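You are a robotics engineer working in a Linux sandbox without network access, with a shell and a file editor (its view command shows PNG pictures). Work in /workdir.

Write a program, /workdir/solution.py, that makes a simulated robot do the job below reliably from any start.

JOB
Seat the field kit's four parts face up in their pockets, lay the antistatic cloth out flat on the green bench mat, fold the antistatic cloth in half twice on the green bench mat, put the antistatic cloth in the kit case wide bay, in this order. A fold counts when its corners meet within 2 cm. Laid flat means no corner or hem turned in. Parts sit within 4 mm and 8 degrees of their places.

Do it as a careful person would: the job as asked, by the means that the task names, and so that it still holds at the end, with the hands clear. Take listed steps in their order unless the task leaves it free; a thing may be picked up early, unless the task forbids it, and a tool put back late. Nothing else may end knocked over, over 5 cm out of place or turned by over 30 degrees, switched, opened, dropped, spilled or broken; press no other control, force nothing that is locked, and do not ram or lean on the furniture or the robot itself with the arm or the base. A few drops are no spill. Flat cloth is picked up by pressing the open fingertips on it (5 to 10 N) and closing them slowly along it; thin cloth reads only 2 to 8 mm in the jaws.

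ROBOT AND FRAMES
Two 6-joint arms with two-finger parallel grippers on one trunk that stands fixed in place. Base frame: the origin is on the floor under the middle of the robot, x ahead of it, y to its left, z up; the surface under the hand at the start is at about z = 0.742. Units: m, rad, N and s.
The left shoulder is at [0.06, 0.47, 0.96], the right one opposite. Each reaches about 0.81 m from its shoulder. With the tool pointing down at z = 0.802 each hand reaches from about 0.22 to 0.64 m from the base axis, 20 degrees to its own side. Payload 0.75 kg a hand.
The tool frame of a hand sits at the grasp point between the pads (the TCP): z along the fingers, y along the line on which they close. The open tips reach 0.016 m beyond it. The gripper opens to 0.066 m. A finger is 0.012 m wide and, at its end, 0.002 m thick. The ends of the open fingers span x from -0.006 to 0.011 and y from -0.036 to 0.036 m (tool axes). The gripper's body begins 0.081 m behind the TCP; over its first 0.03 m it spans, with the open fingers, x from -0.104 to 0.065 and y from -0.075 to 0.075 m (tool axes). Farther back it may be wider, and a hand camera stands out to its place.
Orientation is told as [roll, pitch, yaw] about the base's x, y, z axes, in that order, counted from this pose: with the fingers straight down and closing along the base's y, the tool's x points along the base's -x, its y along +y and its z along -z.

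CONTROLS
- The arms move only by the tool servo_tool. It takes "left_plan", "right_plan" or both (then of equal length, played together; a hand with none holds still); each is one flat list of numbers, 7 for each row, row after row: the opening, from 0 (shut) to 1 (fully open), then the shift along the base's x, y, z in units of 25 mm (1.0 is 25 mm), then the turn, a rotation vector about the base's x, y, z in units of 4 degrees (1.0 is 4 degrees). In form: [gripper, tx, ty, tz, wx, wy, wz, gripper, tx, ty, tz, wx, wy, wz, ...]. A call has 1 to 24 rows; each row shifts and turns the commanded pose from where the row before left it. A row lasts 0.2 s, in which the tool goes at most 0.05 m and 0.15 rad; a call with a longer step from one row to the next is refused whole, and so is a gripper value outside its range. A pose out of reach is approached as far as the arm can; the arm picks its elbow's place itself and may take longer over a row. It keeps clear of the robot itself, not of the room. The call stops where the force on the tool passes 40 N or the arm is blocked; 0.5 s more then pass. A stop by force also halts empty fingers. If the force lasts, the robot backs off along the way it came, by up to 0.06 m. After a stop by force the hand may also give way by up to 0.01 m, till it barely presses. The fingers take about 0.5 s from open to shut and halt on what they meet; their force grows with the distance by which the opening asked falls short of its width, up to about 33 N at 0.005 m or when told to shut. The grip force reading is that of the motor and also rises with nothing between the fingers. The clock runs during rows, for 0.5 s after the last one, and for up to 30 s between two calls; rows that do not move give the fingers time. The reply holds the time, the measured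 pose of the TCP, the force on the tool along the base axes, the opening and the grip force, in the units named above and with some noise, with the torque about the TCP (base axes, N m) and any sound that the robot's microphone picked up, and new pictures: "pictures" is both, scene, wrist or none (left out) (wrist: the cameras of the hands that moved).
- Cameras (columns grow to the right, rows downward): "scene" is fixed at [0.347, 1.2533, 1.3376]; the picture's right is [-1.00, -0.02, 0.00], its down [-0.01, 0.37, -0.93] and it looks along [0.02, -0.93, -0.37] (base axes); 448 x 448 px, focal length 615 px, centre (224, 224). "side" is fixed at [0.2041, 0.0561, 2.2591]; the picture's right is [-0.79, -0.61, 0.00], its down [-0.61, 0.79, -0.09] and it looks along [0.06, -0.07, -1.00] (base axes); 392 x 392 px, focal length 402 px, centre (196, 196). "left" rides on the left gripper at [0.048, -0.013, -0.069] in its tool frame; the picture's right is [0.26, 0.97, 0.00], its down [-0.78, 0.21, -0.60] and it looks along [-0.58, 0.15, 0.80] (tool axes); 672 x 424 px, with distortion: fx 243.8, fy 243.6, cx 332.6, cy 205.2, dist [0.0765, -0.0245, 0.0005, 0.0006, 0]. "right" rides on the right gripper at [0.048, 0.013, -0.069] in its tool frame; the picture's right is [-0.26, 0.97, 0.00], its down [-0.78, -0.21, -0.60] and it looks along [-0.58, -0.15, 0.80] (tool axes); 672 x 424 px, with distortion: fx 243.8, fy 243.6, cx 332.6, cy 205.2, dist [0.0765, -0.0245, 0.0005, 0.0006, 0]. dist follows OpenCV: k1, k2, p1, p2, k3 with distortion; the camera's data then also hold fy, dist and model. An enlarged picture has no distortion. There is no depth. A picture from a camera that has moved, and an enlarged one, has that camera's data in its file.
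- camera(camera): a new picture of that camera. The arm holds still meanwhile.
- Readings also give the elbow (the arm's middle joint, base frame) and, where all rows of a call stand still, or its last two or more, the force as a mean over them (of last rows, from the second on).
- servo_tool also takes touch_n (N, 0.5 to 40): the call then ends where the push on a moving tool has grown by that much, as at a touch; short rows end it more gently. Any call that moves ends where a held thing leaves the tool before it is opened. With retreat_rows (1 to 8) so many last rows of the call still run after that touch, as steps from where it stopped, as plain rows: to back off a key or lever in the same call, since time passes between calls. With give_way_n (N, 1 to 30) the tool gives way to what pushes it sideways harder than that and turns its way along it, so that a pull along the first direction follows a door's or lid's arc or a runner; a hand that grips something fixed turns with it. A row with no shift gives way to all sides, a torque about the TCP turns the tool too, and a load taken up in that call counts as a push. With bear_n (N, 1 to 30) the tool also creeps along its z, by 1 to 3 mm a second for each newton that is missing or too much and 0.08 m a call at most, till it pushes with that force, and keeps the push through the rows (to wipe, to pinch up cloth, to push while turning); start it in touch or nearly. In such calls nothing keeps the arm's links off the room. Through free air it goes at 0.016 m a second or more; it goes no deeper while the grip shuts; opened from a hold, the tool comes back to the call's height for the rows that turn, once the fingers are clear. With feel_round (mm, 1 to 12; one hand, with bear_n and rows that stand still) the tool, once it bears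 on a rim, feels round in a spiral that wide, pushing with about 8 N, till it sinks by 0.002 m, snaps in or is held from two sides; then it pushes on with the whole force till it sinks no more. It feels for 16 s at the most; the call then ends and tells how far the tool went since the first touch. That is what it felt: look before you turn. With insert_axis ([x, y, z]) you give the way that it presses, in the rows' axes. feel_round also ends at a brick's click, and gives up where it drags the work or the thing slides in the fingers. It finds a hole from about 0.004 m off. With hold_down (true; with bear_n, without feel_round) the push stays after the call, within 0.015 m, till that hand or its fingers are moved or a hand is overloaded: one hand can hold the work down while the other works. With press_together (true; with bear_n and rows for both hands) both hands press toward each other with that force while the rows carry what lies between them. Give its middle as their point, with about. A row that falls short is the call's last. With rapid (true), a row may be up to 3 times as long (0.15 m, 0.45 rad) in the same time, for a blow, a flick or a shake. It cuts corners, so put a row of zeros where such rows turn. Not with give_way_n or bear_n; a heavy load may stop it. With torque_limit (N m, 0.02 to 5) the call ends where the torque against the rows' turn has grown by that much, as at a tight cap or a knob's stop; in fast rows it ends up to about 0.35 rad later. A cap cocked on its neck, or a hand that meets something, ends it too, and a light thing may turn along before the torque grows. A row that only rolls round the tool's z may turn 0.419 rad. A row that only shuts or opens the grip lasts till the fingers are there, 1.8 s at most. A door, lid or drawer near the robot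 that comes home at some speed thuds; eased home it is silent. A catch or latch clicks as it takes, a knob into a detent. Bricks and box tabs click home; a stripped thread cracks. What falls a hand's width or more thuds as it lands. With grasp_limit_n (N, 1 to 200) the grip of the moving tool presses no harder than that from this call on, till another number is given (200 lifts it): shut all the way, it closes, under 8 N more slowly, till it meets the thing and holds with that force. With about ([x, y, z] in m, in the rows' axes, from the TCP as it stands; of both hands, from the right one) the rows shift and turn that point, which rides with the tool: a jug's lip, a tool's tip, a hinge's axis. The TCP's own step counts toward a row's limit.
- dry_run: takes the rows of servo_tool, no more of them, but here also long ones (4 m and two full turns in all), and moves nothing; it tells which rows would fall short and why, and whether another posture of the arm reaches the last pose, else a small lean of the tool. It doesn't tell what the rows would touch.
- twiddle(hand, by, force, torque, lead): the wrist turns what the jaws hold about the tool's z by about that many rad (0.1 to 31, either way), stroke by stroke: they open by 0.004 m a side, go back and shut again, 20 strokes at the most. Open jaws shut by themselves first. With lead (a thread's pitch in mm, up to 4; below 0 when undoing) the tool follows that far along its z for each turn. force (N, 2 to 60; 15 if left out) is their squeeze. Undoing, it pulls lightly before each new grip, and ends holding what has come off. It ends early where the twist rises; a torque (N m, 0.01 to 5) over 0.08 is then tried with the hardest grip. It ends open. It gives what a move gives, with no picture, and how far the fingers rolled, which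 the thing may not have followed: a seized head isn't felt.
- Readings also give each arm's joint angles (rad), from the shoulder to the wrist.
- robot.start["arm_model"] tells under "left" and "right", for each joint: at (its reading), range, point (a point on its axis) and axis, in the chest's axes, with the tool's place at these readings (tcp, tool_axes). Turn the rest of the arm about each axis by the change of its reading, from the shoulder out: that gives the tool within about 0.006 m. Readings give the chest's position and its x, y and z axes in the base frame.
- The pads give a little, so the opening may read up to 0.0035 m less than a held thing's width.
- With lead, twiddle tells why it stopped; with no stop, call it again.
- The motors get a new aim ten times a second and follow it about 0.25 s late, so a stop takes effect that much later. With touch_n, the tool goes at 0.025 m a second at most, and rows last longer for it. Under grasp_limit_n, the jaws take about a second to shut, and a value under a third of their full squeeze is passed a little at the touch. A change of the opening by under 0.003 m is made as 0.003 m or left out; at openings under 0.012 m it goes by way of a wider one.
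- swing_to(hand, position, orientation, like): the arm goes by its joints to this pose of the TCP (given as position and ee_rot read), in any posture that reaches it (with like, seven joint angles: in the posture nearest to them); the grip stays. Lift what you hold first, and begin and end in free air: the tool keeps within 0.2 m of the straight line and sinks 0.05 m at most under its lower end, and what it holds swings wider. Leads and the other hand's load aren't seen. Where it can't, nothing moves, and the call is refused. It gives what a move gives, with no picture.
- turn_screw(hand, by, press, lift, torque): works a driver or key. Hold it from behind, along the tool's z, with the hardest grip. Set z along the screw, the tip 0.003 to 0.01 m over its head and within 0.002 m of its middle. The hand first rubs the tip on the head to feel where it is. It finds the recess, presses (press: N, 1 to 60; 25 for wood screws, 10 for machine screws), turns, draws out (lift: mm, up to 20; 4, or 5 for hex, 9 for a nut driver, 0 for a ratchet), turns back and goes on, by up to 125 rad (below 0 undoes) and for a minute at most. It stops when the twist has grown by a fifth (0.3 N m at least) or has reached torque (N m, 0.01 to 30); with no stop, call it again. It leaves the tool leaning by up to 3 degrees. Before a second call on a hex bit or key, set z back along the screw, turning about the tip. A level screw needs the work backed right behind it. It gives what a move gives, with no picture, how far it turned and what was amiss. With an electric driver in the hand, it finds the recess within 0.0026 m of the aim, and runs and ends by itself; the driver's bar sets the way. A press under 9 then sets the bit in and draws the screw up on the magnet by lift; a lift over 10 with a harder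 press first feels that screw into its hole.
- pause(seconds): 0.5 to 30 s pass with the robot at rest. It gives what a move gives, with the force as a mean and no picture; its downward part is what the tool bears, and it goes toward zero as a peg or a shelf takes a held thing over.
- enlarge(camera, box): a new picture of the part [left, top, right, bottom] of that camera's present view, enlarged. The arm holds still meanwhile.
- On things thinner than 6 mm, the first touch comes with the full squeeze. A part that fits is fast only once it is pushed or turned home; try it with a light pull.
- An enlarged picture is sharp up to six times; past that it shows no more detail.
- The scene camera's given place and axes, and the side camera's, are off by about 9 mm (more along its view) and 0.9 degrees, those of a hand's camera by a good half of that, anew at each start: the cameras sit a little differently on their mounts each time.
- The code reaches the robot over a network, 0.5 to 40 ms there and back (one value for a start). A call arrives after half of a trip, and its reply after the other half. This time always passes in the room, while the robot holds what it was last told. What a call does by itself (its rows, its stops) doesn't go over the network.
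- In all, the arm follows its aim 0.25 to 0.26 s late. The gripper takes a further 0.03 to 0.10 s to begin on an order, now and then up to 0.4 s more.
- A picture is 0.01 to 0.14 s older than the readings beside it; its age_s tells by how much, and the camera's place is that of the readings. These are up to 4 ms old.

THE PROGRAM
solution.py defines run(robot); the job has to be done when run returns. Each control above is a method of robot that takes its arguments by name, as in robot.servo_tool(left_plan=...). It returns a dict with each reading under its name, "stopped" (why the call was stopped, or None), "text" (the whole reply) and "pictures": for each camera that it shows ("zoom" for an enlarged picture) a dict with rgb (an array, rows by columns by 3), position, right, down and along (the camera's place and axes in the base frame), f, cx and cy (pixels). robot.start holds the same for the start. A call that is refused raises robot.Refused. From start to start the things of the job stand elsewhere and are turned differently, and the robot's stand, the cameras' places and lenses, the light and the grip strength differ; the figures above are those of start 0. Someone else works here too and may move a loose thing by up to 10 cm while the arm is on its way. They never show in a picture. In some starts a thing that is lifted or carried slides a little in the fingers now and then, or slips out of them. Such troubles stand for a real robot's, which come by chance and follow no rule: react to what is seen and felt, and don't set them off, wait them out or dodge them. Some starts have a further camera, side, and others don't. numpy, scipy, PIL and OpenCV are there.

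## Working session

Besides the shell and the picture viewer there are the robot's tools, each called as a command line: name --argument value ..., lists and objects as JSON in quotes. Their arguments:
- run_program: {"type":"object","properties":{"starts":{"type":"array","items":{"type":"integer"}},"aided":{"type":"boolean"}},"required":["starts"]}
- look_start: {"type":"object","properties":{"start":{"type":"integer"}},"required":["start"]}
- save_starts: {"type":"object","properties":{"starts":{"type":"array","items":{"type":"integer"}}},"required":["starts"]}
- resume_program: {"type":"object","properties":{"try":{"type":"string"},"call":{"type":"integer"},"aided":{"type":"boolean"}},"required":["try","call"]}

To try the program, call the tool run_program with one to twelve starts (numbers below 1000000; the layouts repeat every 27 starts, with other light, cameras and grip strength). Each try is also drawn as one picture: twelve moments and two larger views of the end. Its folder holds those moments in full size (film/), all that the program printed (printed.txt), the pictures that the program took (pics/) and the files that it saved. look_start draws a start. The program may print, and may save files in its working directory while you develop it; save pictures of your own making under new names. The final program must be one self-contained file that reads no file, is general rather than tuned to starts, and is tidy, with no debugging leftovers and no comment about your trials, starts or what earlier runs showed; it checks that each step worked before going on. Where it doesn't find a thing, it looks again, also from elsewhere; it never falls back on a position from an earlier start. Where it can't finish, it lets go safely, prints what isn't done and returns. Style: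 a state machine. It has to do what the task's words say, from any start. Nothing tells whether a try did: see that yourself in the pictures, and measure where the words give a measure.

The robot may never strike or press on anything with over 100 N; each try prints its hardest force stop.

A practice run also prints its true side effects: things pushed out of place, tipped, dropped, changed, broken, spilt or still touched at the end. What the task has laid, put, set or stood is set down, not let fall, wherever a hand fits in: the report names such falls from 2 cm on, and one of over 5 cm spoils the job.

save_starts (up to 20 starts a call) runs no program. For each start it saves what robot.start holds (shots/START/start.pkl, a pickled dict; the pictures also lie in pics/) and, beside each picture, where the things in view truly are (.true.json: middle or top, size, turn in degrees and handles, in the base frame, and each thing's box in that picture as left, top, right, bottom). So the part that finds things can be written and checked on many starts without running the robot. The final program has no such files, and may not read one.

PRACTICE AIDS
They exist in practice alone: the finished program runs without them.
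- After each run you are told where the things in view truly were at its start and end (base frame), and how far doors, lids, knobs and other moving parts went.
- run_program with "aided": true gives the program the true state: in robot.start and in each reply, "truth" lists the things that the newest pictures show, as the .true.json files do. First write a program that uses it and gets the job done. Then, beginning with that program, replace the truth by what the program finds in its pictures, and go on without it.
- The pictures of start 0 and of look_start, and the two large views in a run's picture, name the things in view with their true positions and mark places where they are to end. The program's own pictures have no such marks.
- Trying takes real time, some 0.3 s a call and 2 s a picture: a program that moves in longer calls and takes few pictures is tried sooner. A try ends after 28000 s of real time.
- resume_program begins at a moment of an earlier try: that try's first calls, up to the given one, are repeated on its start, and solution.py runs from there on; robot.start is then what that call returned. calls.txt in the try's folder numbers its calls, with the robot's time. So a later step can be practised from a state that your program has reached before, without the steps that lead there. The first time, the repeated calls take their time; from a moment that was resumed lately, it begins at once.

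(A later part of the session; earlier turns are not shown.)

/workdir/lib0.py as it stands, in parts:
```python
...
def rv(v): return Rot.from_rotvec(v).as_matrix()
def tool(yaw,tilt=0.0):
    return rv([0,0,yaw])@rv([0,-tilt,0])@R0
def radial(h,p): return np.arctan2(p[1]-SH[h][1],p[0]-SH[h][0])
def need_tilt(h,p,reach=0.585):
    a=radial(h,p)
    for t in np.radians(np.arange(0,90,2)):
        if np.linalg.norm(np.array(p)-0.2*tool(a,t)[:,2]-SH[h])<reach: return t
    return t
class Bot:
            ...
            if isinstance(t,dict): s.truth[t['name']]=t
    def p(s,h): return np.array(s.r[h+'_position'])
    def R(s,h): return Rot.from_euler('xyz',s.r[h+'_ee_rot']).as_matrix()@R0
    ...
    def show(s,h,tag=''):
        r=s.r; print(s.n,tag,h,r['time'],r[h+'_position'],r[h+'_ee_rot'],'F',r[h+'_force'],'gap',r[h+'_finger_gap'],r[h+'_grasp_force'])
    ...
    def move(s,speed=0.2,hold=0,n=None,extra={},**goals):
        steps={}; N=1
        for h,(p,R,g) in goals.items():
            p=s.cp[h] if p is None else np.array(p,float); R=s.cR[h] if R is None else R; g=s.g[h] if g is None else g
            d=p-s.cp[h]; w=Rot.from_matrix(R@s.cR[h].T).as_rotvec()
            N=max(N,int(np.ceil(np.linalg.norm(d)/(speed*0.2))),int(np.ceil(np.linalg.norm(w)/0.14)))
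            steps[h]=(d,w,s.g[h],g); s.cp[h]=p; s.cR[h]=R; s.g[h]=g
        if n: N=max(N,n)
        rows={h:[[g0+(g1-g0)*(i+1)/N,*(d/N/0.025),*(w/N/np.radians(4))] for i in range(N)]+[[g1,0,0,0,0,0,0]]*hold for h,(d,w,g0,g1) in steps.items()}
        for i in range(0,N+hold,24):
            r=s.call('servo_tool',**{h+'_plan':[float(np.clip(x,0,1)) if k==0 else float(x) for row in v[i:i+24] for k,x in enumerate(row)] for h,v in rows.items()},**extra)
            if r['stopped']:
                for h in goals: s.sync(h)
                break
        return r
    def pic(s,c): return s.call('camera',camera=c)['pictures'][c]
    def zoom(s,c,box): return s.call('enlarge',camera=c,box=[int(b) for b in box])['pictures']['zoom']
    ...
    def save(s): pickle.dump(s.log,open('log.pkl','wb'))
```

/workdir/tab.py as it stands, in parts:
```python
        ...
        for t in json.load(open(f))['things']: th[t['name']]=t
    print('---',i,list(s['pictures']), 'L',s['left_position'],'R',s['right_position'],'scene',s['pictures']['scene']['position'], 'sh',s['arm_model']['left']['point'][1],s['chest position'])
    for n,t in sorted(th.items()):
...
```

View /workdir/v/a.png

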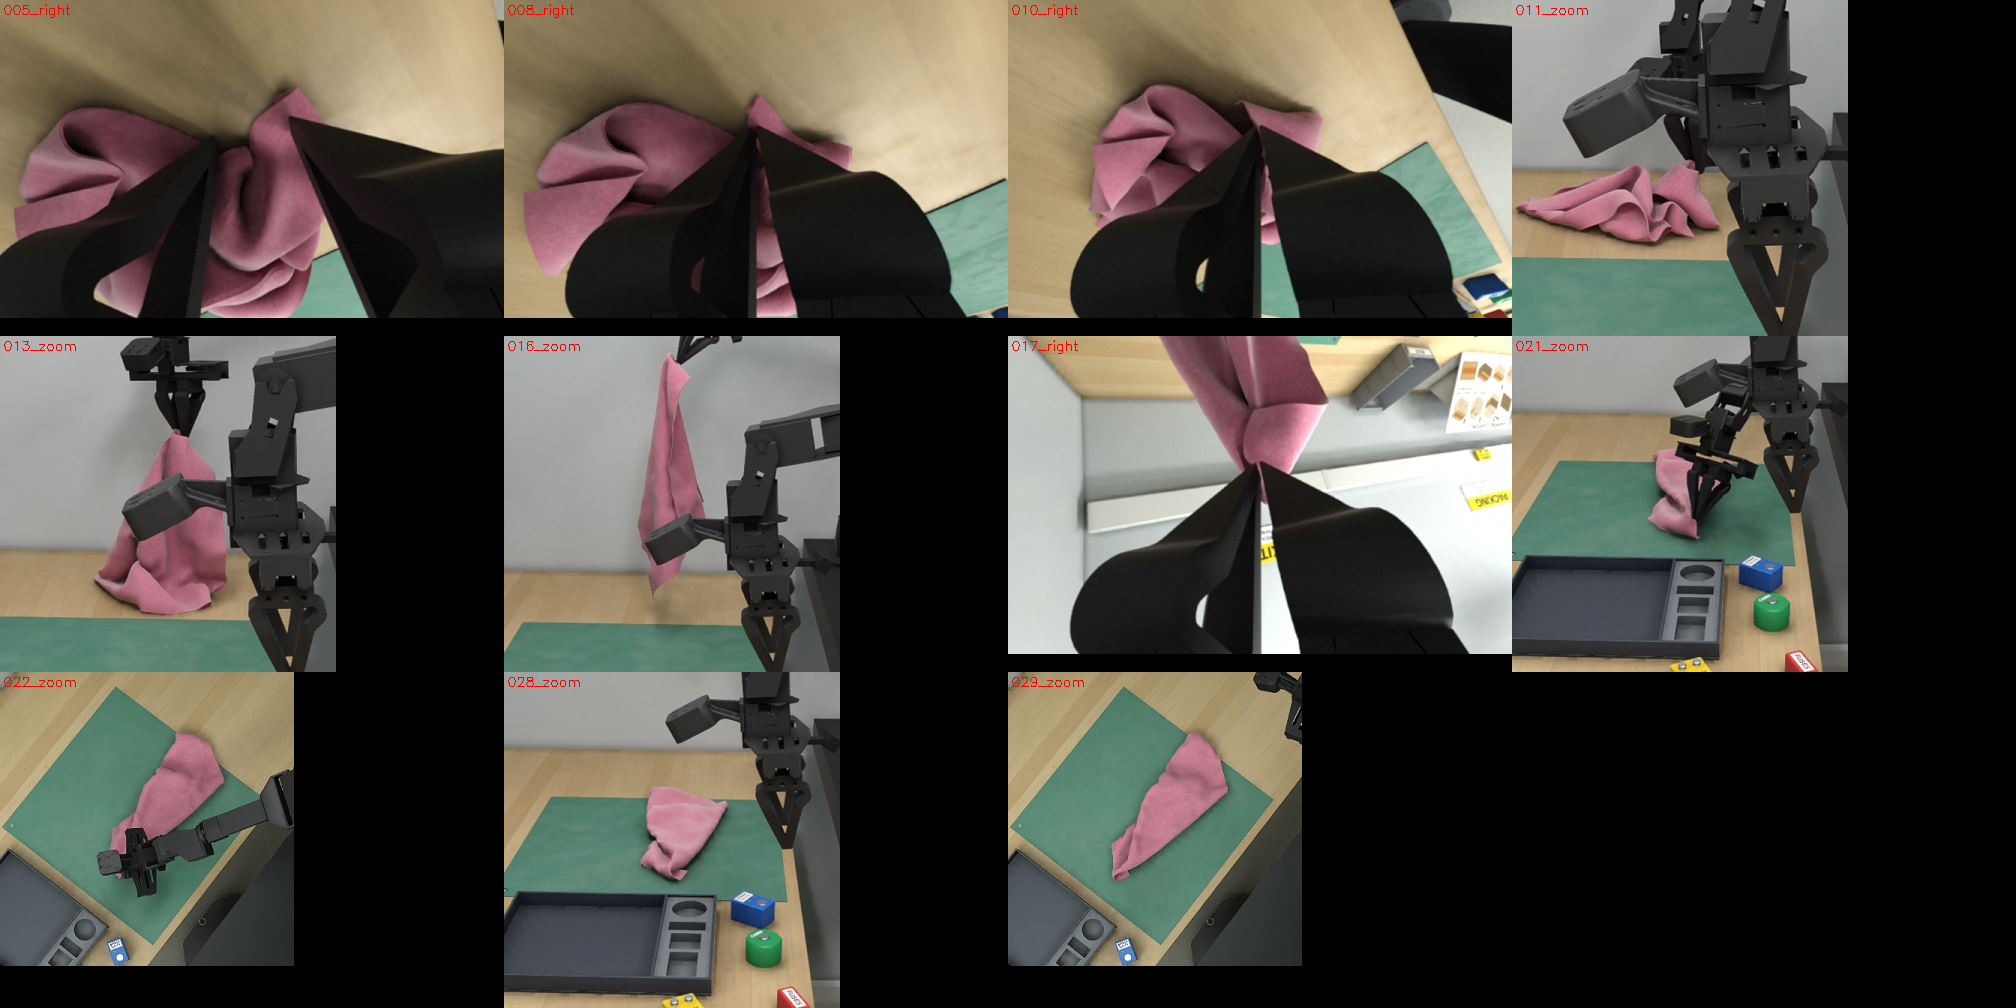

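```bash
cd /workdir; cat > e2.py <<'E'
def run(robot):
  b=Bot(robot); t0=time.time()
  rng=np.random.default_rng(1)
  try:
    my=b.truth['green bench mat']['top'][1]
    parkL=([0.28,0.55,1.05],tool(0.0),1.0); parkR=([0.28,-0.55,1.05],tool(0.0),1.0)
    for h in ('right','left'):
        b.move(left=parkL,right=parkR)
        for i in range(22):
            if h=='right': p=np.array([rng.uniform(0.27,0.5),rng.uniform(-0.35,0.05)+my+0.09,rng.uniform(0.88,1.1)])
            else: p=np.array([rng.uniform(0.27,0.5),rng.uniform(0.0,0.3)+(my+0.09)/2,rng.uniform(0.88,1.1)])
            a=radial(h,p); t=need_tilt(h,p,0.57)
            m=np.arctan2(my-p[1],0.55-p[0])
            R=rv(np.array([np.sin(a),-np.cos(a),0])*t)@tool(np.clip(m,-1.0,1.0)+rng.uniform(-0.4,0.4),rng.uniform(-0.35,0.05))
            b.move(hold=1,**{h:(p,R,1.0 if i%4 else 0.5)}); b.show(h); b.pic(h)
        for g in (1.0,0.6,0.3,0.0):
            b.move(hold=1,**{h:(None,None,g)}); b.show(h); b.zoom(h,[220,110,450,255])
    print('real',time.time()-t0,t0)
  finally: b.save()
E
cat lib0.py e2.py > solution.py
```

```text
(no output)
```

run_program --starts '[1,2,3,16]' --aided true

```text
start 1: the program ran to its end; ended at 101 s after 106 calls; force stops 0; side effects: none; picture: runs/005_start1/film.png
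truly, at the start (base frame, m): strap tester middle [0.32, 0.3, 0.757], turned -81.0 degrees; earthing block middle [0.301, 0.394, 0.759], turned -101.0 degrees; fuse pack middle [0.426, 0.458, 0.757], turned -155.0 degrees; cord reel middle [0.305, 0.181, 0.756], turned -57.0 degrees; antistatic cloth middle [0.409, -0.445, 0.758], its own corners [[0.301, -0.461, 0.741], [0.378, -0.381, 0.741], [0.504, -0.503, 0.741], [0.391, -0.55, 0.741]], 28% lying open; green bench mat top [0.5, -0.09, 0.742], turned -90.0 degrees; kit case wide bay top [0.565, 0.272, 0.744], turned -90.0 degrees; kit case middle [0.528, 0.272, 0.753], turned -180.0 degrees
truly, at the end (base frame, m): strap tester middle [0.32, 0.3, 0.757], turned -81.0 degrees; earthing block middle [0.301, 0.394, 0.759], turned -101.0 degrees; fuse pack middle [0.426, 0.458, 0.757], turned -155.0 degrees; cord reel middle [0.305, 0.181, 0.756], turned -57.0 degrees; antistatic cloth middle [0.409, -0.445, 0.758], its own corners [[0.301, -0.461, 0.741], [0.378, -0.381, 0.741], [0.504, -0.503, 0.741], [0.391, -0.55, 0.741]], 28% lying open; green bench mat top [0.5, -0.09, 0.742], turned -90.0 degrees; kit case wide bay top [0.565, 0.272, 0.744], turned -90.0 degrees; kit case middle [0.528, 0.272, 0.753], turned -180.0 degrees
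truly, parts that move: shipping carton right bottom flap turns from 90 (shut) to 0 (open) degrees: -0 at the start, -0 to -0 on the way, -0 at the end; shipping carton back bottom flap turns from 90 (shut) to 0 (open) degrees: 0 at the start, 0 to 0 on the way, 0 at the end; shipping carton right wall turns from 90 (shut) to 0 (open) degrees: 2 at the start, 2 to 2 on the way, 2 at the end; shipping carton back wall turns from 90 (shut) to 0 (open) degrees: 178 at the start, 178 to 178 on the way, 178 at the end
 -4.9] gap 0.0325 0.0
57  left 61.6 [0.3034, 0.1114, 0.9654] [0.003, 0.178, -0.545] F [9.7, -13.8, -0.4] gap 0.0658 0.0
59  left 63.4 [0.4049, 0.2507, 1.0297] [-0.035, 0.192, -1.107] F [-0.1, -0.4, -7.2] gap 0.0658 0.0
61  left 65.5 [0.3584, 0.0334, 0.9236] [-0.009, 0.229, -0.738] F [-14.6, 21.0, -4.6] gap 0.0658 0.1
63  left 67.5 [0.341, 0.1704, 1.0899] [-0.012, 0.047, -0.681] F [10.4, -10.9, 5.0] gap 0.0333 0.1
65  left 68.9 [0.4418, 0.1764, 1.0833] [-0.002, 0.087, -0.846] F [-17.4, 14.1, -11.1] gap 0.066 0.1
67  left 70.8 [0.2875, 0.1441, 0.9221] [-0.014, 0.166, -1.03] F [8.5, -12.6, 0.1] gap 0.066 0.0
69  left 72.7 [0.4364, 0.0921, 1.0398] [0.038, 0.023, -0.976] F [-8.9, 9.0, -3.3] gap 0.066 0.0
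71  left 73.9 [0.4704, 0.1205, 0.9505] [-0.007, 0.187, -0.769] F [-8.0, 6.5, -0.6] gap 0.033 0.0
73  left 75.4 [0.4145, 0.0554, 0.9634] [0.049, -0.145, -1.181] F [14.1, -17.4, 2.4] gap 0.066 0.1
75  left 77.6 [0.3391, 0.2891, 1.0284] [-0.016, 0.124, -0.888] F [11.1, -7.0, 2.1] gap 0.066 0.1
77  left 79.4 [0.322, 0.1221, 1.095] [0.0, -0.068, -1.07] F [-8.0, 11.0, -8.9] gap 0.066 0.1
79  left 80.9 [0.4212, 0.1065, 1.0266] [0.019, 0.078, -1.131] F [-17.3, 18.2, -9.9] gap 0.033 0.0
81  left 83.1 [0.3652, 0.0051, 0.9814] [-0.152, 0.052, -0.217] F [14.9, -18.2, 4.4] gap 0.066 0.1
83  left 84.9 [0.4166, 0.1339, 0.937] [-0.018, 0.316, -0.717] F [-2.2, 0.6, 1.9] gap 0.066 0.0
85  left 86.7 [0.3143, 0.2972, 0.948] [-0.008, 0.098, -0.764] F [10.2, -6.5, 1.9] gap 0.066 0.0
87  left 88.4 [0.4319, 0.1877, 0.97] [-0.023, 0.316, -0.834] F [-15.9, 13.9, -4.9] gap 0.0325 0.0
89  left 89.8 [0.3533, 0.1071, 0.9845] [-0.03, 0.26, -1.194] F [14.1, -18.7, 3.5] gap 0.0658 0.0
91  left 91.2 [0.3805, 0.1117, 1.0519] [-0.001, -0.03, -0.907] F [14.2, -16.5, 7.5] gap 0.0658 0.0
93  left 92.7 [0.4169, 0.179, 0.9543] [-0.012, 0.22, -0.815] F [1.3, -1.5, 4.2] gap 0.0658 0.0
95  left 94.5 [0.2695, 0.2909, 1.0119] [-0.007, 0.119, -0.791] F [8.2, -6.8, 1.0] gap 0.0325 0.0
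97  left 96.8 [0.3894, 0.0128, 0.927] [-0.066, -0.06, -0.534] F [-13.3, 17.7, -4.1] gap 0.066 0.0
99  left 97.8 [0.3895, 0.0126, 0.9271] [-0.066, -0.06, -0.534] F [-12.6, 17.4, -4.2] gap 0.066 0.0
101  left 99.0 [0.3894, 0.0125, 0.927] [-0.066, -0.056, -0.529] F [-13.3, 18.8, -3.6] gap 0.04 0.0
103  left 100.2 [0.3896, 0.0121, 0.9269] [-0.066, -0.058, -0.529] F [4.2, -4.1, 2.7] gap 0.02 0.1
105  left 101.3 [0.3897, 0.012, 0.9267] [-0.066, -0.058, -0.529] F [1.7, -2.0, 2.6] gap 0.0 20.2
real 86.03297829627991 1798235963.7178867

start 2: the program ran to its end; ended at 103 s after 106 calls; force stops 0; side effects: none; picture: runs/005_start2/film.png
truly, at the start (base frame, m): strap tester middle [0.313, 0.196, 0.757], turned -91.0 degrees; earthing block middle [0.319, 0.262, 0.759], turned -102.0 degrees; fuse pack middle [0.322, 0.364, 0.757], turned -17.0 degrees; cord reel middle [0.324, 0.123, 0.756], turned -177.0 degrees; antistatic cloth middle [0.459, -0.562, 0.759], its own corners [[0.342, -0.554, 0.741], [0.458, -0.497, 0.741], [0.519, -0.65, 0.741], [0.407, -0.664, 0.741]], 28% lying open; green bench mat top [0.501, -0.14, 0.742], turned -90.0 degrees; kit case wide bay top [0.565, 0.222, 0.744], turned -90.0 degrees; kit case middle [0.528, 0.222, 0.753], turned -180.0 degrees
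truly, at the end (base frame, m): strap tester middle [0.313, 0.196, 0.757], turned -91.0 degrees; earthing block middle [0.319, 0.262, 0.759], turned -102.0 degrees; fuse pack middle [0.322, 0.364, 0.757], turned -17.0 degrees; cord reel middle [0.324, 0.123, 0.756], turned -177.0 degrees; antistatic cloth middle [0.459, -0.562, 0.759], its own corners [[0.342, -0.554, 0.741], [0.458, -0.497, 0.741], [0.519, -0.65, 0.741], [0.407, -0.664, 0.741]], 28% lying open; green bench mat top [0.501, -0.14, 0.742], turned -90.0 degrees; kit case wide bay top [0.565, 0.222, 0.744], turned -90.0 degrees; kit case middle [0.528, 0.222, 0.753], turned -180.0 degrees
truly, parts that move: shipping carton right bottom flap turns from 90 (shut) to 0 (open) degrees: -0 at the start, -0 to -0 on the way, -0 at the end; shipping carton back bottom flap turns from 90 (shut) to 0 (open) degrees: 0 at the start, 0 to 0 on the way, 0 at the end; shipping carton right wall turns from 90 (shut) to 0 (open) degrees: 2 at the start, 2 to 2 on the way, 2 at the end; shipping carton back wall turns from 90 (shut) to 0 (open) degrees: 178 at the start, 178 to 178 on the way, 178 at the end
t 61.8 [0.3001, 0.0855, 0.9662] [-0.01, 0.18, -0.602] F [9.9, -14.6, 0.1] gap 0.0658 0.0
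59  left 63.6 [0.4054, 0.2269, 1.031] [-0.035, 0.196, -1.108] F [0.5, 0.1, -6.4] gap 0.0658 0.0
61  left 65.8 [0.3528, 0.0101, 0.9239] [-0.018, 0.201, -0.826] F [-6.9, 12.1, -0.4] gap 0.0658 0.1
63  left 67.8 [0.3448, 0.1427, 1.0902] [-0.014, 0.049, -0.726] F [12.7, -13.5, 7.8] gap 0.033 0.0
65  left 69.2 [0.4454, 0.1523, 1.0824] [0.0, 0.024, -0.845] F [-16.6, 13.6, -11.2] gap 0.0661 0.0
67  left 71.2 [0.2864, 0.1238, 0.9238] [-0.023, 0.167, -1.08] F [9.2, -13.6, -0.3] gap 0.0661 0.0
69  left 73.1 [0.4297, 0.0697, 1.0336] [0.032, -0.019, -0.988] F [-5.4, 6.0, -0.8] gap 0.0661 0.0
71  left 74.5 [0.4696, 0.1039, 0.929] [-0.026, 0.159, -0.742] F [-8.7, 7.7, -1.7] gap 0.033 0.1
73  left 76.3 [0.4171, 0.0401, 0.9377] [0.045, -0.159, -1.225] F [14.1, -16.0, 0.9] gap 0.0661 0.1
75  left 78.5 [0.3399, 0.2723, 1.0011] [-0.037, 0.176, -0.867] F [9.5, -7.4, 0.3] gap 0.0661 0.1
77  left 80.3 [0.3202, 0.1027, 1.0724] [-0.023, -0.047, -1.099] F [-9.0, 11.1, -7.2] gap 0.0661 0.0
79  left 81.9 [0.4227, 0.0912, 1.0063] [0.028, 0.033, -1.101] F [-15.9, 15.5, -6.9] gap 0.033 0.1
81  left 84.1 [0.3656, -0.0113, 0.9749] [-0.243, -0.005, -0.297] F [-5.3, 7.7, -0.4] gap 0.0661 0.0
83  left 85.9 [0.4197, 0.1164, 0.9129] [-0.033, 0.374, -0.691] F [-18.2, 17.6, -2.8] gap 0.0661 0.0
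85  left 87.8 [0.316, 0.2832, 0.9238] [-0.035, 0.145, -0.735] F [9.2, -7.3, -0.7] gap 0.0661 0.1
87  left 89.6 [0.4323, 0.1732, 0.9469] [-0.035, 0.367, -0.806] F [-16.9, 12.8, -3.9] gap 0.033 0.0
89  left 91.2 [0.3494, 0.0938, 0.9614] [-0.044, 0.311, -1.223] F [7.1, -10.3, -1.4] gap 0.0661 0.0
91  left 92.8 [0.3783, 0.0967, 1.0315] [-0.016, -0.049, -0.932] F [13.3, -16.3, 6.3] gap 0.0661 0.1
93  left 94.4 [0.4159, 0.1647, 0.9288] [-0.032, 0.281, -0.791] F [-13.0, 9.5, -1.8] gap 0.0661 0.2
95  left 96.2 [0.2674, 0.2715, 0.9862] [-0.03, 0.176, -0.787] F [8.0, -6.9, 2.3] gap 0.033 0.1
97  left 98.6 [0.3866, -0.0042, 0.9049] [-0.112, -0.106, -0.611] F [-11.1, 15.0, -0.7] gap 0.0661 0.1
99  left 99.6 [0.3868, -0.0045, 0.9049] [-0.112, -0.108, -0.609] F [-3.1, 5.7, 0.9] gap 0.0661 0.1
101  left 100.8 [0.3864, -0.0049, 0.905] [-0.115, -0.106, -0.609] F [-2.2, 4.1, 2.3] gap 0.04 0.1
103  left 102.0 [0.3871, -0.0055, 0.9051] [-0.113, -0.106, -0.609] F [-11.1, 16.4, -3.2] gap 0.0199 0.1
105  left 103.2 [0.3871, -0.0061, 0.9053] [-0.115, -0.108, -0.609] F [-6.9, 9.1, -0.8] gap 0.0 25.9
real 87.01302933692932 1798235963.7041864

start 3: the program ran to its end; ended at 102 s after 106 calls; force stops 0; side effects: none; picture: runs/005_start3/film.png
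truly, at the start (base frame, m): strap tester middle [0.332, 0.181, 0.757], turned -105.0 degrees; earthing block middle [0.329, 0.248, 0.759], turned -81.0 degrees; fuse pack middle [0.368, 0.352, 0.757], turned 118.0 degrees; cord reel middle [0.264, 0.06, 0.756], turned -126.0 degrees; antistatic cloth middle [0.443, -0.589, 0.759], its own corners [[0.342, -0.54, 0.741], [0.464, -0.523, 0.741], [0.484, -0.696, 0.741], [0.372, -0.681, 0.741]], 25% lying open; green bench mat top [0.501, -0.19, 0.742], turned -90.0 degrees; kit case wide bay top [0.565, 0.172, 0.744], turned -90.0 degrees; kit case middle [0.528, 0.172, 0.753], turned -180.0 degrees
truly, at the end (base frame, m): strap tester middle [0.332, 0.181, 0.757], turned -105.0 degrees; earthing block middle [0.329, 0.248, 0.759], turned -81.0 degrees; fuse pack middle [0.368, 0.352, 0.757], turned 118.0 degrees; cord reel middle [0.264, 0.06, 0.756], turned -126.0 degrees; antistatic cloth middle [0.443, -0.589, 0.759], its own corners [[0.342, -0.54, 0.741], [0.464, -0.523, 0.741], [0.484, -0.696, 0.741], [0.372, -0.681, 0.741]], 25% lying open; green bench mat top [0.501, -0.19, 0.742], turned -90.0 degrees; kit case wide bay top [0.565, 0.172, 0.744], turned -90.0 degrees; kit case middle [0.528, 0.172, 0.753], turned -180.0 degrees
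truly, parts that move: shipping carton right bottom flap turns from 90 (shut) to 0 (open) degrees: -0 at the start, -0 to -0 on the way, -0 at the end; shipping carton back bottom flap turns from 90 (shut) to 0 (open) degrees: 0 at the start, 0 to 0 on the way, 0 at the end; shipping carton right wall turns from 90 (shut) to 0 (open) degrees: 2 at the start, 2 to 2 on the way, 2 at the end; shipping carton back wall turns from 90 (shut) to 0 (open) degrees: 178 at the start, 178 to 178 on the way, 178 at the end; shipping carton back top flap turns from 90 (shut) to 0 (open) degrees: 0 at the start, 0 to 0 on the way, 0 at the end
left 60.4 [0.3014, 0.062, 0.9666] [-0.007, 0.189, -0.651] F [9.7, -15.8, -0.2] gap 0.0659 0.0
59  left 62.2 [0.4077, 0.2013, 1.0327] [-0.037, 0.201, -1.101] F [1.2, -1.1, -5.2] gap 0.0659 0.1
61  left 64.5 [0.3544, -0.0127, 0.926] [-0.031, 0.091, -0.902] F [1.0, -0.2, 1.9] gap 0.0659 0.1
63  left 66.7 [0.3422, 0.1218, 1.0822] [-0.012, 0.072, -0.764] F [1.7, -2.3, -3.9] gap 0.0328 0.1
65  left 68.0 [0.4455, 0.1282, 1.0781] [0.002, -0.033, -0.845] F [8.8, -7.3, 6.0] gap 0.0655 0.0
67  left 70.0 [0.2856, 0.1043, 0.9248] [-0.021, 0.171, -1.124] F [-4.2, 6.6, -2.0] gap 0.0655 0.1
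69  left 72.0 [0.4265, 0.0462, 1.0231] [0.031, -0.068, -0.995] F [2.8, -3.6, -3.1] gap 0.0655 0.1
71  left 73.4 [0.4637, 0.0839, 0.9167] [-0.03, 0.129, -0.749] F [10.3, -9.5, -0.1] gap 0.0328 0.0
73  left 75.2 [0.4108, 0.0199, 0.946] [0.089, -0.267, -1.246] F [-8.2, 11.0, -1.7] gap 0.0659 0.0
75  left 77.3 [0.3324, 0.253, 0.9951] [-0.037, 0.192, -0.869] F [9.6, -7.4, 0.0] gap 0.0659 0.2
77  left 79.1 [0.3143, 0.08, 1.0682] [-0.002, -0.127, -1.152] F [-6.9, 11.3, -5.8] gap 0.0659 0.1
79  left 80.7 [0.4159, 0.0689, 1.0009] [0.045, -0.021, -1.11] F [-12.9, 16.1, -6.5] gap 0.0331 0.1
81  left 82.7 [0.3598, -0.0339, 0.9719] [-0.266, -0.066, -0.398] F [1.3, -1.1, 5.7] gap 0.0659 0.1
83  left 84.4 [0.4137, 0.0967, 0.8965] [-0.033, 0.417, -0.696] F [4.6, -3.8, -3.1] gap 0.0659 0.0
85  left 86.5 [0.3089, 0.264, 0.9224] [-0.031, 0.143, -0.742] F [-5.0, 4.2, -0.2] gap 0.0659 0.1
87  left 88.3 [0.4298, 0.149, 0.9427] [-0.035, 0.375, -0.814] F [-6.2, 5.0, -0.2] gap 0.0324 0.1
89  left 89.8 [0.3441, 0.075, 0.9527] [-0.049, 0.341, -1.279] F [2.7, -4.0, -3.9] gap 0.0655 0.0
91  left 91.6 [0.3743, 0.0759, 1.0255] [-0.01, -0.134, -0.941] F [12.4, -15.2, 5.1] gap 0.0655 0.0
93  left 93.2 [0.4108, 0.1421, 0.9249] [-0.033, 0.299, -0.798] F [-14.1, 12.6, -2.3] gap 0.0655 0.1
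95  left 95.0 [0.2599, 0.2517, 0.9808] [-0.028, 0.195, -0.806] F [8.5, -7.9, 1.0] gap 0.0328 0.0
97  left 97.3 [0.3821, -0.0254, 0.9004] [-0.121, -0.195, -0.707] F [-10.0, 15.5, -1.8] gap 0.0659 0.0
99  left 98.3 [0.3821, -0.0256, 0.9005] [-0.121, -0.195, -0.707] F [-9.5, 15.5, -1.8] gap 0.0659 0.2
101  left 99.5 [0.3827, -0.0261, 0.9007] [-0.122, -0.199, -0.705] F [-9.0, 14.6, -0.8] gap 0.0402 0.0
103  left 100.7 [0.3824, -0.0262, 0.9006] [-0.124, -0.197, -0.703] F [-4.5, 6.5, 0.2] gap 0.0199 0.1
105  left 101.8 [0.3822, -0.0264, 0.9005] [-0.124, -0.197, -0.703] F [-4.5, 6.3, 0.4] gap 0.0 21.8
real 89.54613924026489 1798235964.5716128

start 16: the program ran to its end; ended at 101 s after 106 calls; force stops 0; side effects: none; picture: runs/005_start16/film.png
truly, at the start (base frame, m): strap tester middle [0.347, 0.232, 0.757], turned -86.0 degrees; earthing block middle [0.361, 0.359, 0.759], turned -35.0 degrees; fuse pack middle [0.368, 0.448, 0.757], turned 132.0 degrees; cord reel middle [0.357, 0.157, 0.756], turned -164.0 degrees; antistatic cloth middle [0.479, -0.503, 0.758], its own corners [[0.369, -0.473, 0.741], [0.478, -0.444, 0.741], [0.548, -0.602, 0.741], [0.445, -0.567, 0.751]], 27% lying open; green bench mat top [0.551, -0.09, 0.742], turned -90.0 degrees; kit case wide bay top [0.615, 0.272, 0.744], turned -90.0 degrees; kit case middle [0.578, 0.272, 0.753], turned -180.0 degrees
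truly, at the end (base frame, m): strap tester middle [0.347, 0.232, 0.757], turned -86.0 degrees; earthing block middle [0.361, 0.359, 0.759], turned -35.0 degrees; fuse pack middle [0.368, 0.448, 0.757], turned 132.0 degrees; cord reel middle [0.357, 0.157, 0.756], turned -164.0 degrees; antistatic cloth middle [0.479, -0.503, 0.758], its own corners [[0.369, -0.473, 0.741], [0.478, -0.444, 0.741], [0.548, -0.602, 0.741], [0.445, -0.567, 0.751]], 27% lying open; green bench mat top [0.551, -0.09, 0.742], turned -90.0 degrees; kit case wide bay top [0.615, 0.272, 0.744], turned -90.0 degrees; kit case middle [0.578, 0.272, 0.753], turned -180.0 degrees
truly, parts that move: shipping carton right bottom flap turns from 90 (shut) to 0 (open) degrees: -0 at the start, -0 to -0 on the way, -0 at the end; shipping carton right wall turns from 90 (shut) to 0 (open) degrees: 2 at the start, 2 to 2 on the way, 2 at the end; shipping carton back bottom flap turns from 90 (shut) to 0 (open) degrees: 0 at the start, 0 to 0 on the way, 0 at the end
ap 0.032 0.0
57  left 61.1 [0.299, 0.1112, 0.9664] [0.002, 0.176, -0.545] F [9.7, -14.0, -0.6] gap 0.066 0.1
59  left 62.9 [0.4047, 0.2514, 1.0297] [-0.035, 0.187, -1.108] F [0.5, -0.5, -6.4] gap 0.066 0.1
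61  left 65.2 [0.354, 0.0329, 0.9235] [-0.009, 0.227, -0.738] F [-13.8, 20.3, -4.2] gap 0.066 0.1
63  left 67.1 [0.3441, 0.1691, 1.0901] [-0.012, 0.047, -0.684] F [10.2, -10.2, 3.4] gap 0.0329 0.0
65  left 68.5 [0.4452, 0.1787, 1.0819] [-0.007, 0.085, -0.845] F [-16.5, 12.8, -10.5] gap 0.0658 0.1
67  left 70.5 [0.2876, 0.147, 0.9233] [-0.014, 0.164, -1.035] F [8.4, -12.5, -1.5] gap 0.0658 0.0
69  left 72.3 [0.4363, 0.092, 1.0406] [0.035, 0.022, -0.975] F [-5.0, 6.1, -1.2] gap 0.0658 0.2
71  left 73.7 [0.4774, 0.1277, 0.9348] [-0.012, 0.208, -0.728] F [-5.5, 4.3, 0.3] gap 0.0331 0.2
73  left 75.2 [0.4246, 0.0617, 0.9426] [0.023, -0.115, -1.143] F [16.9, -18.1, 2.2] gap 0.066 0.1
75  left 77.4 [0.3472, 0.2943, 1.0077] [-0.03, 0.155, -0.852] F [10.1, -6.9, 1.3] gap 0.066 0.0
77  left 79.2 [0.3276, 0.1243, 1.0771] [-0.021, -0.033, -1.028] F [-9.1, 12.5, -7.2] gap 0.066 0.0
79  left 80.7 [0.4297, 0.112, 1.0107] [0.008, 0.112, -1.091] F [-16.5, 17.5, -8.5] gap 0.0327 0.1
81  left 82.9 [0.3734, 0.0112, 0.964] [-0.168, 0.089, -0.18] F [15.0, -20.1, 4.0] gap 0.0658 0.1
83  left 84.7 [0.4282, 0.139, 0.9176] [-0.019, 0.347, -0.675] F [-4.7, 4.8, 1.5] gap 0.0658 0.1
85  left 86.4 [0.3249, 0.3052, 0.9276] [-0.024, 0.129, -0.723] F [9.6, -6.6, 0.2] gap 0.0658 0.1
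87  left 88.3 [0.439, 0.1956, 0.95] [-0.026, 0.352, -0.792] F [-16.5, 12.2, -3.2] gap 0.0331 0.0
89  left 89.7 [0.3569, 0.1156, 0.9648] [-0.037, 0.293, -1.157] F [7.9, -10.0, -1.9] gap 0.0655 0.1
91  left 91.0 [0.3856, 0.1205, 1.0356] [-0.017, 0.004, -0.864] F [14.1, -15.7, 5.1] gap 0.0655 0.1
93  left 92.6 [0.4232, 0.1865, 0.9384] [-0.024, 0.248, -0.777] F [0.5, -0.8, 2.8] gap 0.0655 0.0
95  left 94.3 [0.2753, 0.2947, 0.99] [-0.021, 0.15, -0.752] F [8.9, -5.8, 1.1] gap 0.0336 0.0
97  left 96.7 [0.3948, 0.0213, 0.9103] [-0.082, -0.026, -0.494] F [-12.6, 17.2, -3.1] gap 0.066 0.0
99  left 97.7 [0.3949, 0.0212, 0.9103] [-0.082, -0.028, -0.494] F [-11.9, 15.7, -2.1] gap 0.066 0.2
101  left 98.8 [0.3949, 0.0213, 0.9104] [-0.082, -0.026, -0.494] F [-10.6, 14.6, -2.3] gap 0.04 0.1
103  left 100.0 [0.3951, 0.0208, 0.9103] [-0.084, -0.028, -0.494] F [1.1, -0.5, 3.0] gap 0.02 0.0
105  left 101.2 [0.3947, 0.0215, 0.91] [-0.08, -0.021, -0.494] F [-12.6, 16.5, -2.7] gap 0.0 24.8
real 88.42582273483276 1798235963.9458547
```

```bash
cd /workdir; grep real runs/00[5-8]*/printed.txt; grep STOP runs/00[5-8]*/printed.txt; ls runs
```

```text
runs/005_start1/printed.txt:real 86.03297829627991 1798235963.7178867
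runs/005_start16/printed.txt:real 88.42582273483276 1798235963.9458547
runs/005_start2/printed.txt:real 87.01302933692932 1798235963.7041864
runs/005_start3/printed.txt:real 89.54613924026489 1798235964.5716128
003_start0
004_start0
005_start1
005_start16
005_start2
005_start3
```

```bash
cd /workdir
cat > geo.py <<'E'
import numpy as np, cv2, pickle
from scipy.spatial.transform import Rotation as Rot
from scipy.optimize import least_squares
from scipy.ndimage import map_coordinates
R0=np.diag([-1.,1,-1])
def rv(v): return Rot.from_rotvec(v).as_matrix()
class Cam:
    def __init__(s,pic):
        s.rgb=pic['rgb']; s.p=np.array(pic['position'],float)
        A=np.array([pic['right'],pic['down'],pic['along']],float).T
        u,_,vt=np.linalg.svd(A); s.R=u@vt
        s.f=np.array([pic['f'],pic.get('fy',pic['f'])]); s.c=np.array([pic['cx'],pic['cy']])
        s.d=np.array(pic.get('dist',np.zeros(5)),float)
    def proj(s,P,p=None,R=None):
        p=s.p if p is None else p; R=s.R if R is None else R
        X=(np.asarray(P)-p)@R; z=np.maximum(X[...,2],1e-4); x=X[...,0]/z; y=X[...,1]/z
        k1,k2,p1,p2,k3=s.d; r2=np.minimum(x*x+y*y,3.0); k=1+r2*(k1+r2*(k2+r2*k3))
        return np.stack([x*k+2*p1*x*y+p2*(r2+2*x*x),y*k+p1*(r2+2*y*y)+2*p2*x*y],-1)*s.f+s.c-0.5
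    def ray(s,uv):
        q=(np.asarray(uv,float)+0.5-s.c)/s.f; x,y=q[...,0].copy(),q[...,1].copy(); k1,k2,p1,p2,k3=s.d
        for _ in range(12):
            r2=np.minimum(x*x+y*y,3.0); k=1+r2*(k1+r2*(k2+r2*k3))
            x,y=(q[...,0]-2*p1*x*y-p2*(r2+2*x*x))/k,(q[...,1]-p1*(r2+2*y*y)-2*p2*x*y)/k
        return np.stack([x,y,np.ones_like(x)],-1)
    def hit(s,uv,z):
        d=s.ray(uv)@s.R.T; return s.p+d*((z-s.p[2])/d[...,2])[...,None]
def fk(model,q,upto=7):
    p=np.array(model['tcp']); R=np.array(model['tool_axes']).T
    for j in range(6,-1,-1):
        a=np.array(model['axis'][j]); n=np.linalg.norm(a)
        if n<0.5: continue
        Q=rv(a/n*(q[j]-model['at'][j])); o=np.array(model['point'][j]); p=o+Q@(p-o); R=Q@R
    return p+[0,0,0.96],R
E
cat > cal1.py <<'E'
from geo import *
import sys
def chroma(rgb):
    f=cv2.GaussianBlur(rgb.astype(np.float32),(0,0),0.7)+4
    return np.log(f[...,1]/f[...,0]),np.log(f[...,1]/f[...,2]),f
def matpts(cam):
    gr,gb,f=chroma(cam.rgb)
    m=((gr>0.2)&(f[...,1]>45)&(gb>-0.1)).astype(np.uint8)
    m=cv2.morphologyEx(m,cv2.MORPH_OPEN,np.ones((3,3)))
    n,l,st,_=cv2.connectedComponentsWithStats(m); m=np.isin(l,np.where(st[:,4]>1500)[0][1:]).astype(np.uint8)
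    wood=(gr<-0.03)&(gb>0.15)&(f[...,0]>70)
    cs,_=cv2.findContours(m,cv2.RETR_EXTERNAL,cv2.CHAIN_APPROX_NONE); out=[]
    sm=cv2.GaussianBlur(m.astype(np.float32),(0,0),2); gy,gx=np.gradient(sm)
    for c in cs:
        c=c[::3,0]; n=-np.stack([gx[c[:,1],c[:,0]],gy[c[:,1],c[:,0]]],1); n/=np.linalg.norm(n,axis=1,keepdims=True)+1e-9
        t=np.arange(-4,6.01,0.5); S=c[:,None]+n[:,None]*t[None,:,None]
        ok=(S>=0).all((1,2))&(S[...,0]<m.shape[1]-1).all(1)&(S[...,1]<m.shape[0]-1).all(1)
        S=S[ok]; c=c[ok]; n=n[ok]; e=np.round(S[:,-1]).astype(int); w=wood[e[:,1],e[:,0]]
        v=map_coordinates(f[...,1]-f[...,0],[S[...,1],S[...,0]],order=1)
        a=np.clip((v-v[:,-1:])/(v[:,:1]-v[:,-1:]+1e-6),0,1); k=t[0]+(a.sum(1)-0.5)*0.5
        out.append((c+n*k[:,None])[w])
    return np.vstack(out)
def edge_res(P,c,hx,hy):
    d=np.abs(P[:,:2]-c[:2])-[hx,hy]; return np.max(d,1),np.argmax(d,1)*2+(np.take_along_axis(P[:,:2]-c[:2],np.argmax(d,1)[:,None],1)[:,0]>0)
def load(run):
    L=pickle.load(open(run+'/log.pkl','rb')); st=L[0][2]; last=st; out=[]
    mat=[t for t in st['truth'] if t['name']=='green bench mat'][0]
    for name,kw,r in L:
        if name=='servo_tool': last=r
        if name=='camera':
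            h=kw['camera']; cam=Cam(r['pictures'][h]); uv=matpts(cam)
            out.append(dict(h=h,p=cam.p,R=cam.R,rays=cam.ray(uv),q=np.array(last[h+'_joint angles']),tp=np.array(last[h+'_position']),tR=Rot.from_euler('xyz',last[h+'_ee_rot']).as_matrix()@R0,F=np.array(last[h+'_force']),T=np.array(last[h+'_ft_torque'])))
    return st['arm_model'],np.array(mat['top']),out
def res(x,o,c,hx=0.228,hy=0.218):
    p=o['p']+x[:3]; d=o['rays']@(rv(x[3:])@o['R']).T; k=(0.742-p[2])/d[:,2]; P=p+d*k[:,None]
    e,side=edge_res(P,c,hx,hy); return e/np.linalg.norm(d*k[:,None],axis=1)*243,side
if __name__=='__main__':
  D={}
  for s in (1,2,3,16):
    model,c,obs=load(f'runs/005_start{s}'); D[s]=(model,c,obs)
    for o in obs:
        x=np.zeros(6)
        for fs in (10,3,0.7): x=least_squares(lambda x:np.r_[res(x,o,c)[0],x[:3]/0.02,x[3:]/0.1],x,loss='cauchy',f_scale=fs,x_scale=[.01]*3+[.03]*3).x
        e,side=res(x,o,c); o['x']=x; o['in']=np.abs(e)<1.5; o['cnt']=np.bincount(side[o['in']],minlength=4)
        Rt=rv(x[3:]); tip=o['p']+x[:3]+Rt@(o['tp']-o['p'])-o['tp']
        if s in(1,) and (o['cnt']>8).sum()>=4: print(s,o['h'],o['q'].round(1)[[0,1,3,4,5,6]],'dtcp',(tip*1e3).round(0),'rot',np.degrees(x[3:]).round(1),'rms %.2f'%np.sqrt(np.mean(e[o['in']]**2)),o['cnt'],(~o['in']).sum())
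  pickle.dump(D,open('cal.pkl','wb'))
E
python3 cal1.py
```

```text
1 right [0.9 0.8 0.8 0.3 1.6 1.2] dtcp [-0.  4. -8.] rot [ 0.2 -5.2  4.8] rms 0.11 [95 79 35 41] 0
1 right [0.7 0.8 0.7 0.  1.9 0.1] dtcp [ 4.  7. -6.] rot [-0.6 -4.3  5.5] rms 0.10 [17 51 72 41] 0
1 right [ 0.5  0.2  1.6 -0.   1.6 -0.1] dtcp [ 7.  4. -5.] rot [-1.1 -3.9  6.7] rms 0.15 [64 70 93 42] 0
1 right [ 0.5  0.3  1.4  0.   1.4 -0.8] dtcp [ 5.  9. -3.] rot [-1.8 -4.9  6.2] rms 0.09 [51 37 51 43] 0
1 right [ 0.5  0.1  1.6 -0.   1.6 -0.7] dtcp [ 7.  7. -3.] rot [-1.9 -4.2  6.4] rms 0.11 [38 26 88 59] 0
1 right [ 0.4  0.5  1.1 -0.2  1.8 -0.6] dtcp [ 6.  6. -4.] rot [-1.7 -3.1  6.4] rms 0.11 [40 56 91 47] 0
1 right [0.9 0.6 0.9 0.  1.3 1.6] dtcp [-3.  5. -1.] rot [-1.7 -5.6  5.3] rms 0.13 [63 37 29 42] 0
1 right [1.1 0.5 0.8 0.2 1.7 1.1] dtcp [ 2.  7. -5.] rot [ 0.4 -5.1  4.6] rms 0.11 [115  49  38  74] 0
1 right [ 0.4 -0.2  1.9  0.   1.5 -0.6] dtcp [ 9.  5. -1.] rot [-2.4 -4.4  6.3] rms 0.18 [30 14 48 33] 0
1 right [ 0.6 -0.1  1.8  0.   1.4 -0.3] dtcp [ 8.  7. -2.] rot [-1.6 -5.   6.2] rms 0.11 [41 29 66 44] 0
1 right [1.1 0.3 1.1 0.  1.8 0.8] dtcp [ 4.  8. -3.] rot [ 0.1 -4.6  5.1] rms 0.11 [110  47  56  54] 0
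1 right [ 0.5  0.2  1.3  0.   1.6 -0.1] dtcp [ 6.  6. -2.] rot [-2.2 -4.6  5.6] rms 0.10 [30 39 61 31] 0
1 right [1.  0.6 1.2 0.2 1.4 1.3] dtcp [ 0.  4. -6.] rot [ 0.7 -4.7  6. ] rms 0.09 [125  75  27  40] 46
1 right [ 0.5  0.4  1.4 -0.   1.6 -0.1] dtcp [ 6.  4. -5.] rot [-1.3 -3.8  6.5] rms 0.12 [41 77 92 33] 0
1 right [ 0.5  0.   1.7  0.   1.5 -0.3] dtcp [ 8.  5. -2.] rot [-2.  -4.3  6.2] rms 0.10 [40 48 63 32] 0
1 right [ 0.7  0.4  0.9  0.   1.8 -0. ] dtcp [ 5.  8. -3.] rot [-1.4 -4.7  5.1] rms 0.12 [22 40 56 40] 0
1 right [0.8 0.5 1.3 0.1 1.6 0.2] dtcp [ 5.  8. -6.] rot [ 0.1 -4.2  6.5] rms 0.12 [66 46 75 41] 0
1 left [1.  0.7 1.  0.  1.5 0.7] dtcp [-1.  3.  6.] rot [ 2.7 -0.1 -1.1] rms 0.12 [143  44  20  55] 65
1 left [0.9 0.9 0.6 0.1 1.9 0.2] dtcp [-2.  5.  9.] rot [ 2.5  0.1 -0.9] rms 0.08 [94 54 22 64] 32
1 left [0.8 0.2 1.2 0.  1.8 0.1] dtcp [-3.  6.  4.] rot [ 2.4  0.4 -0.7] rms 0.13 [72 38 11 67] 0
1 left [ 0.7  0.6  0.6 -0.   2.  -0.2] dtcp [-6.  5.  5.] rot [ 2.2  1.  -0.2] rms 0.11 [61 49 10 76] 0
1 left [ 0.8  0.8  0.3 -0.   2.  -0.2] dtcp [-10.  12. -11.] rot [ 4.5  2.9 -0.1] rms 0.11 [60 45 24 62] 0
1 left [ 0.9  0.6  1.  -0.   1.4 -0.3] dtcp [ 9. -5. 35.] rot [-1.8 -3.3 -0.9] rms 0.15 [56 57 33 37] 0
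1 left [ 0.9  0.2  1.1  0.   1.7 -0.1] dtcp [-1.  9.  4.] rot [ 2.4  0.2 -0.6] rms 0.17 [43 28 34 60] 0
1 left [ 0.8  0.7  0.7 -0.   1.9 -0.3] dtcp [-4.  8.  6.] rot [ 2.3  0.6 -0.3] rms 0.10 [65 26 18 75] 0
1 left [ 0.8  0.4  1.   0.   1.7 -0.1] dtcp [-3.  7.  5.] rot [ 2.4  0.5 -0.6] rms 0.11 [57 42 21 63] 0
1 left [ 0.7  0.5  1.1 -0.   1.7 -0.1] dtcp [-2.  4. 10.] rot [ 2.3  1.1 -1.1] rms 0.09 [57 61  9 93] 48
1 left [0.9 0.8 0.9 0.  1.4 0.4] dtcp [-4.  5.  5.] rot [ 2.7  0.  -1. ] rms 0.12 [19 64 35 71] 0
```

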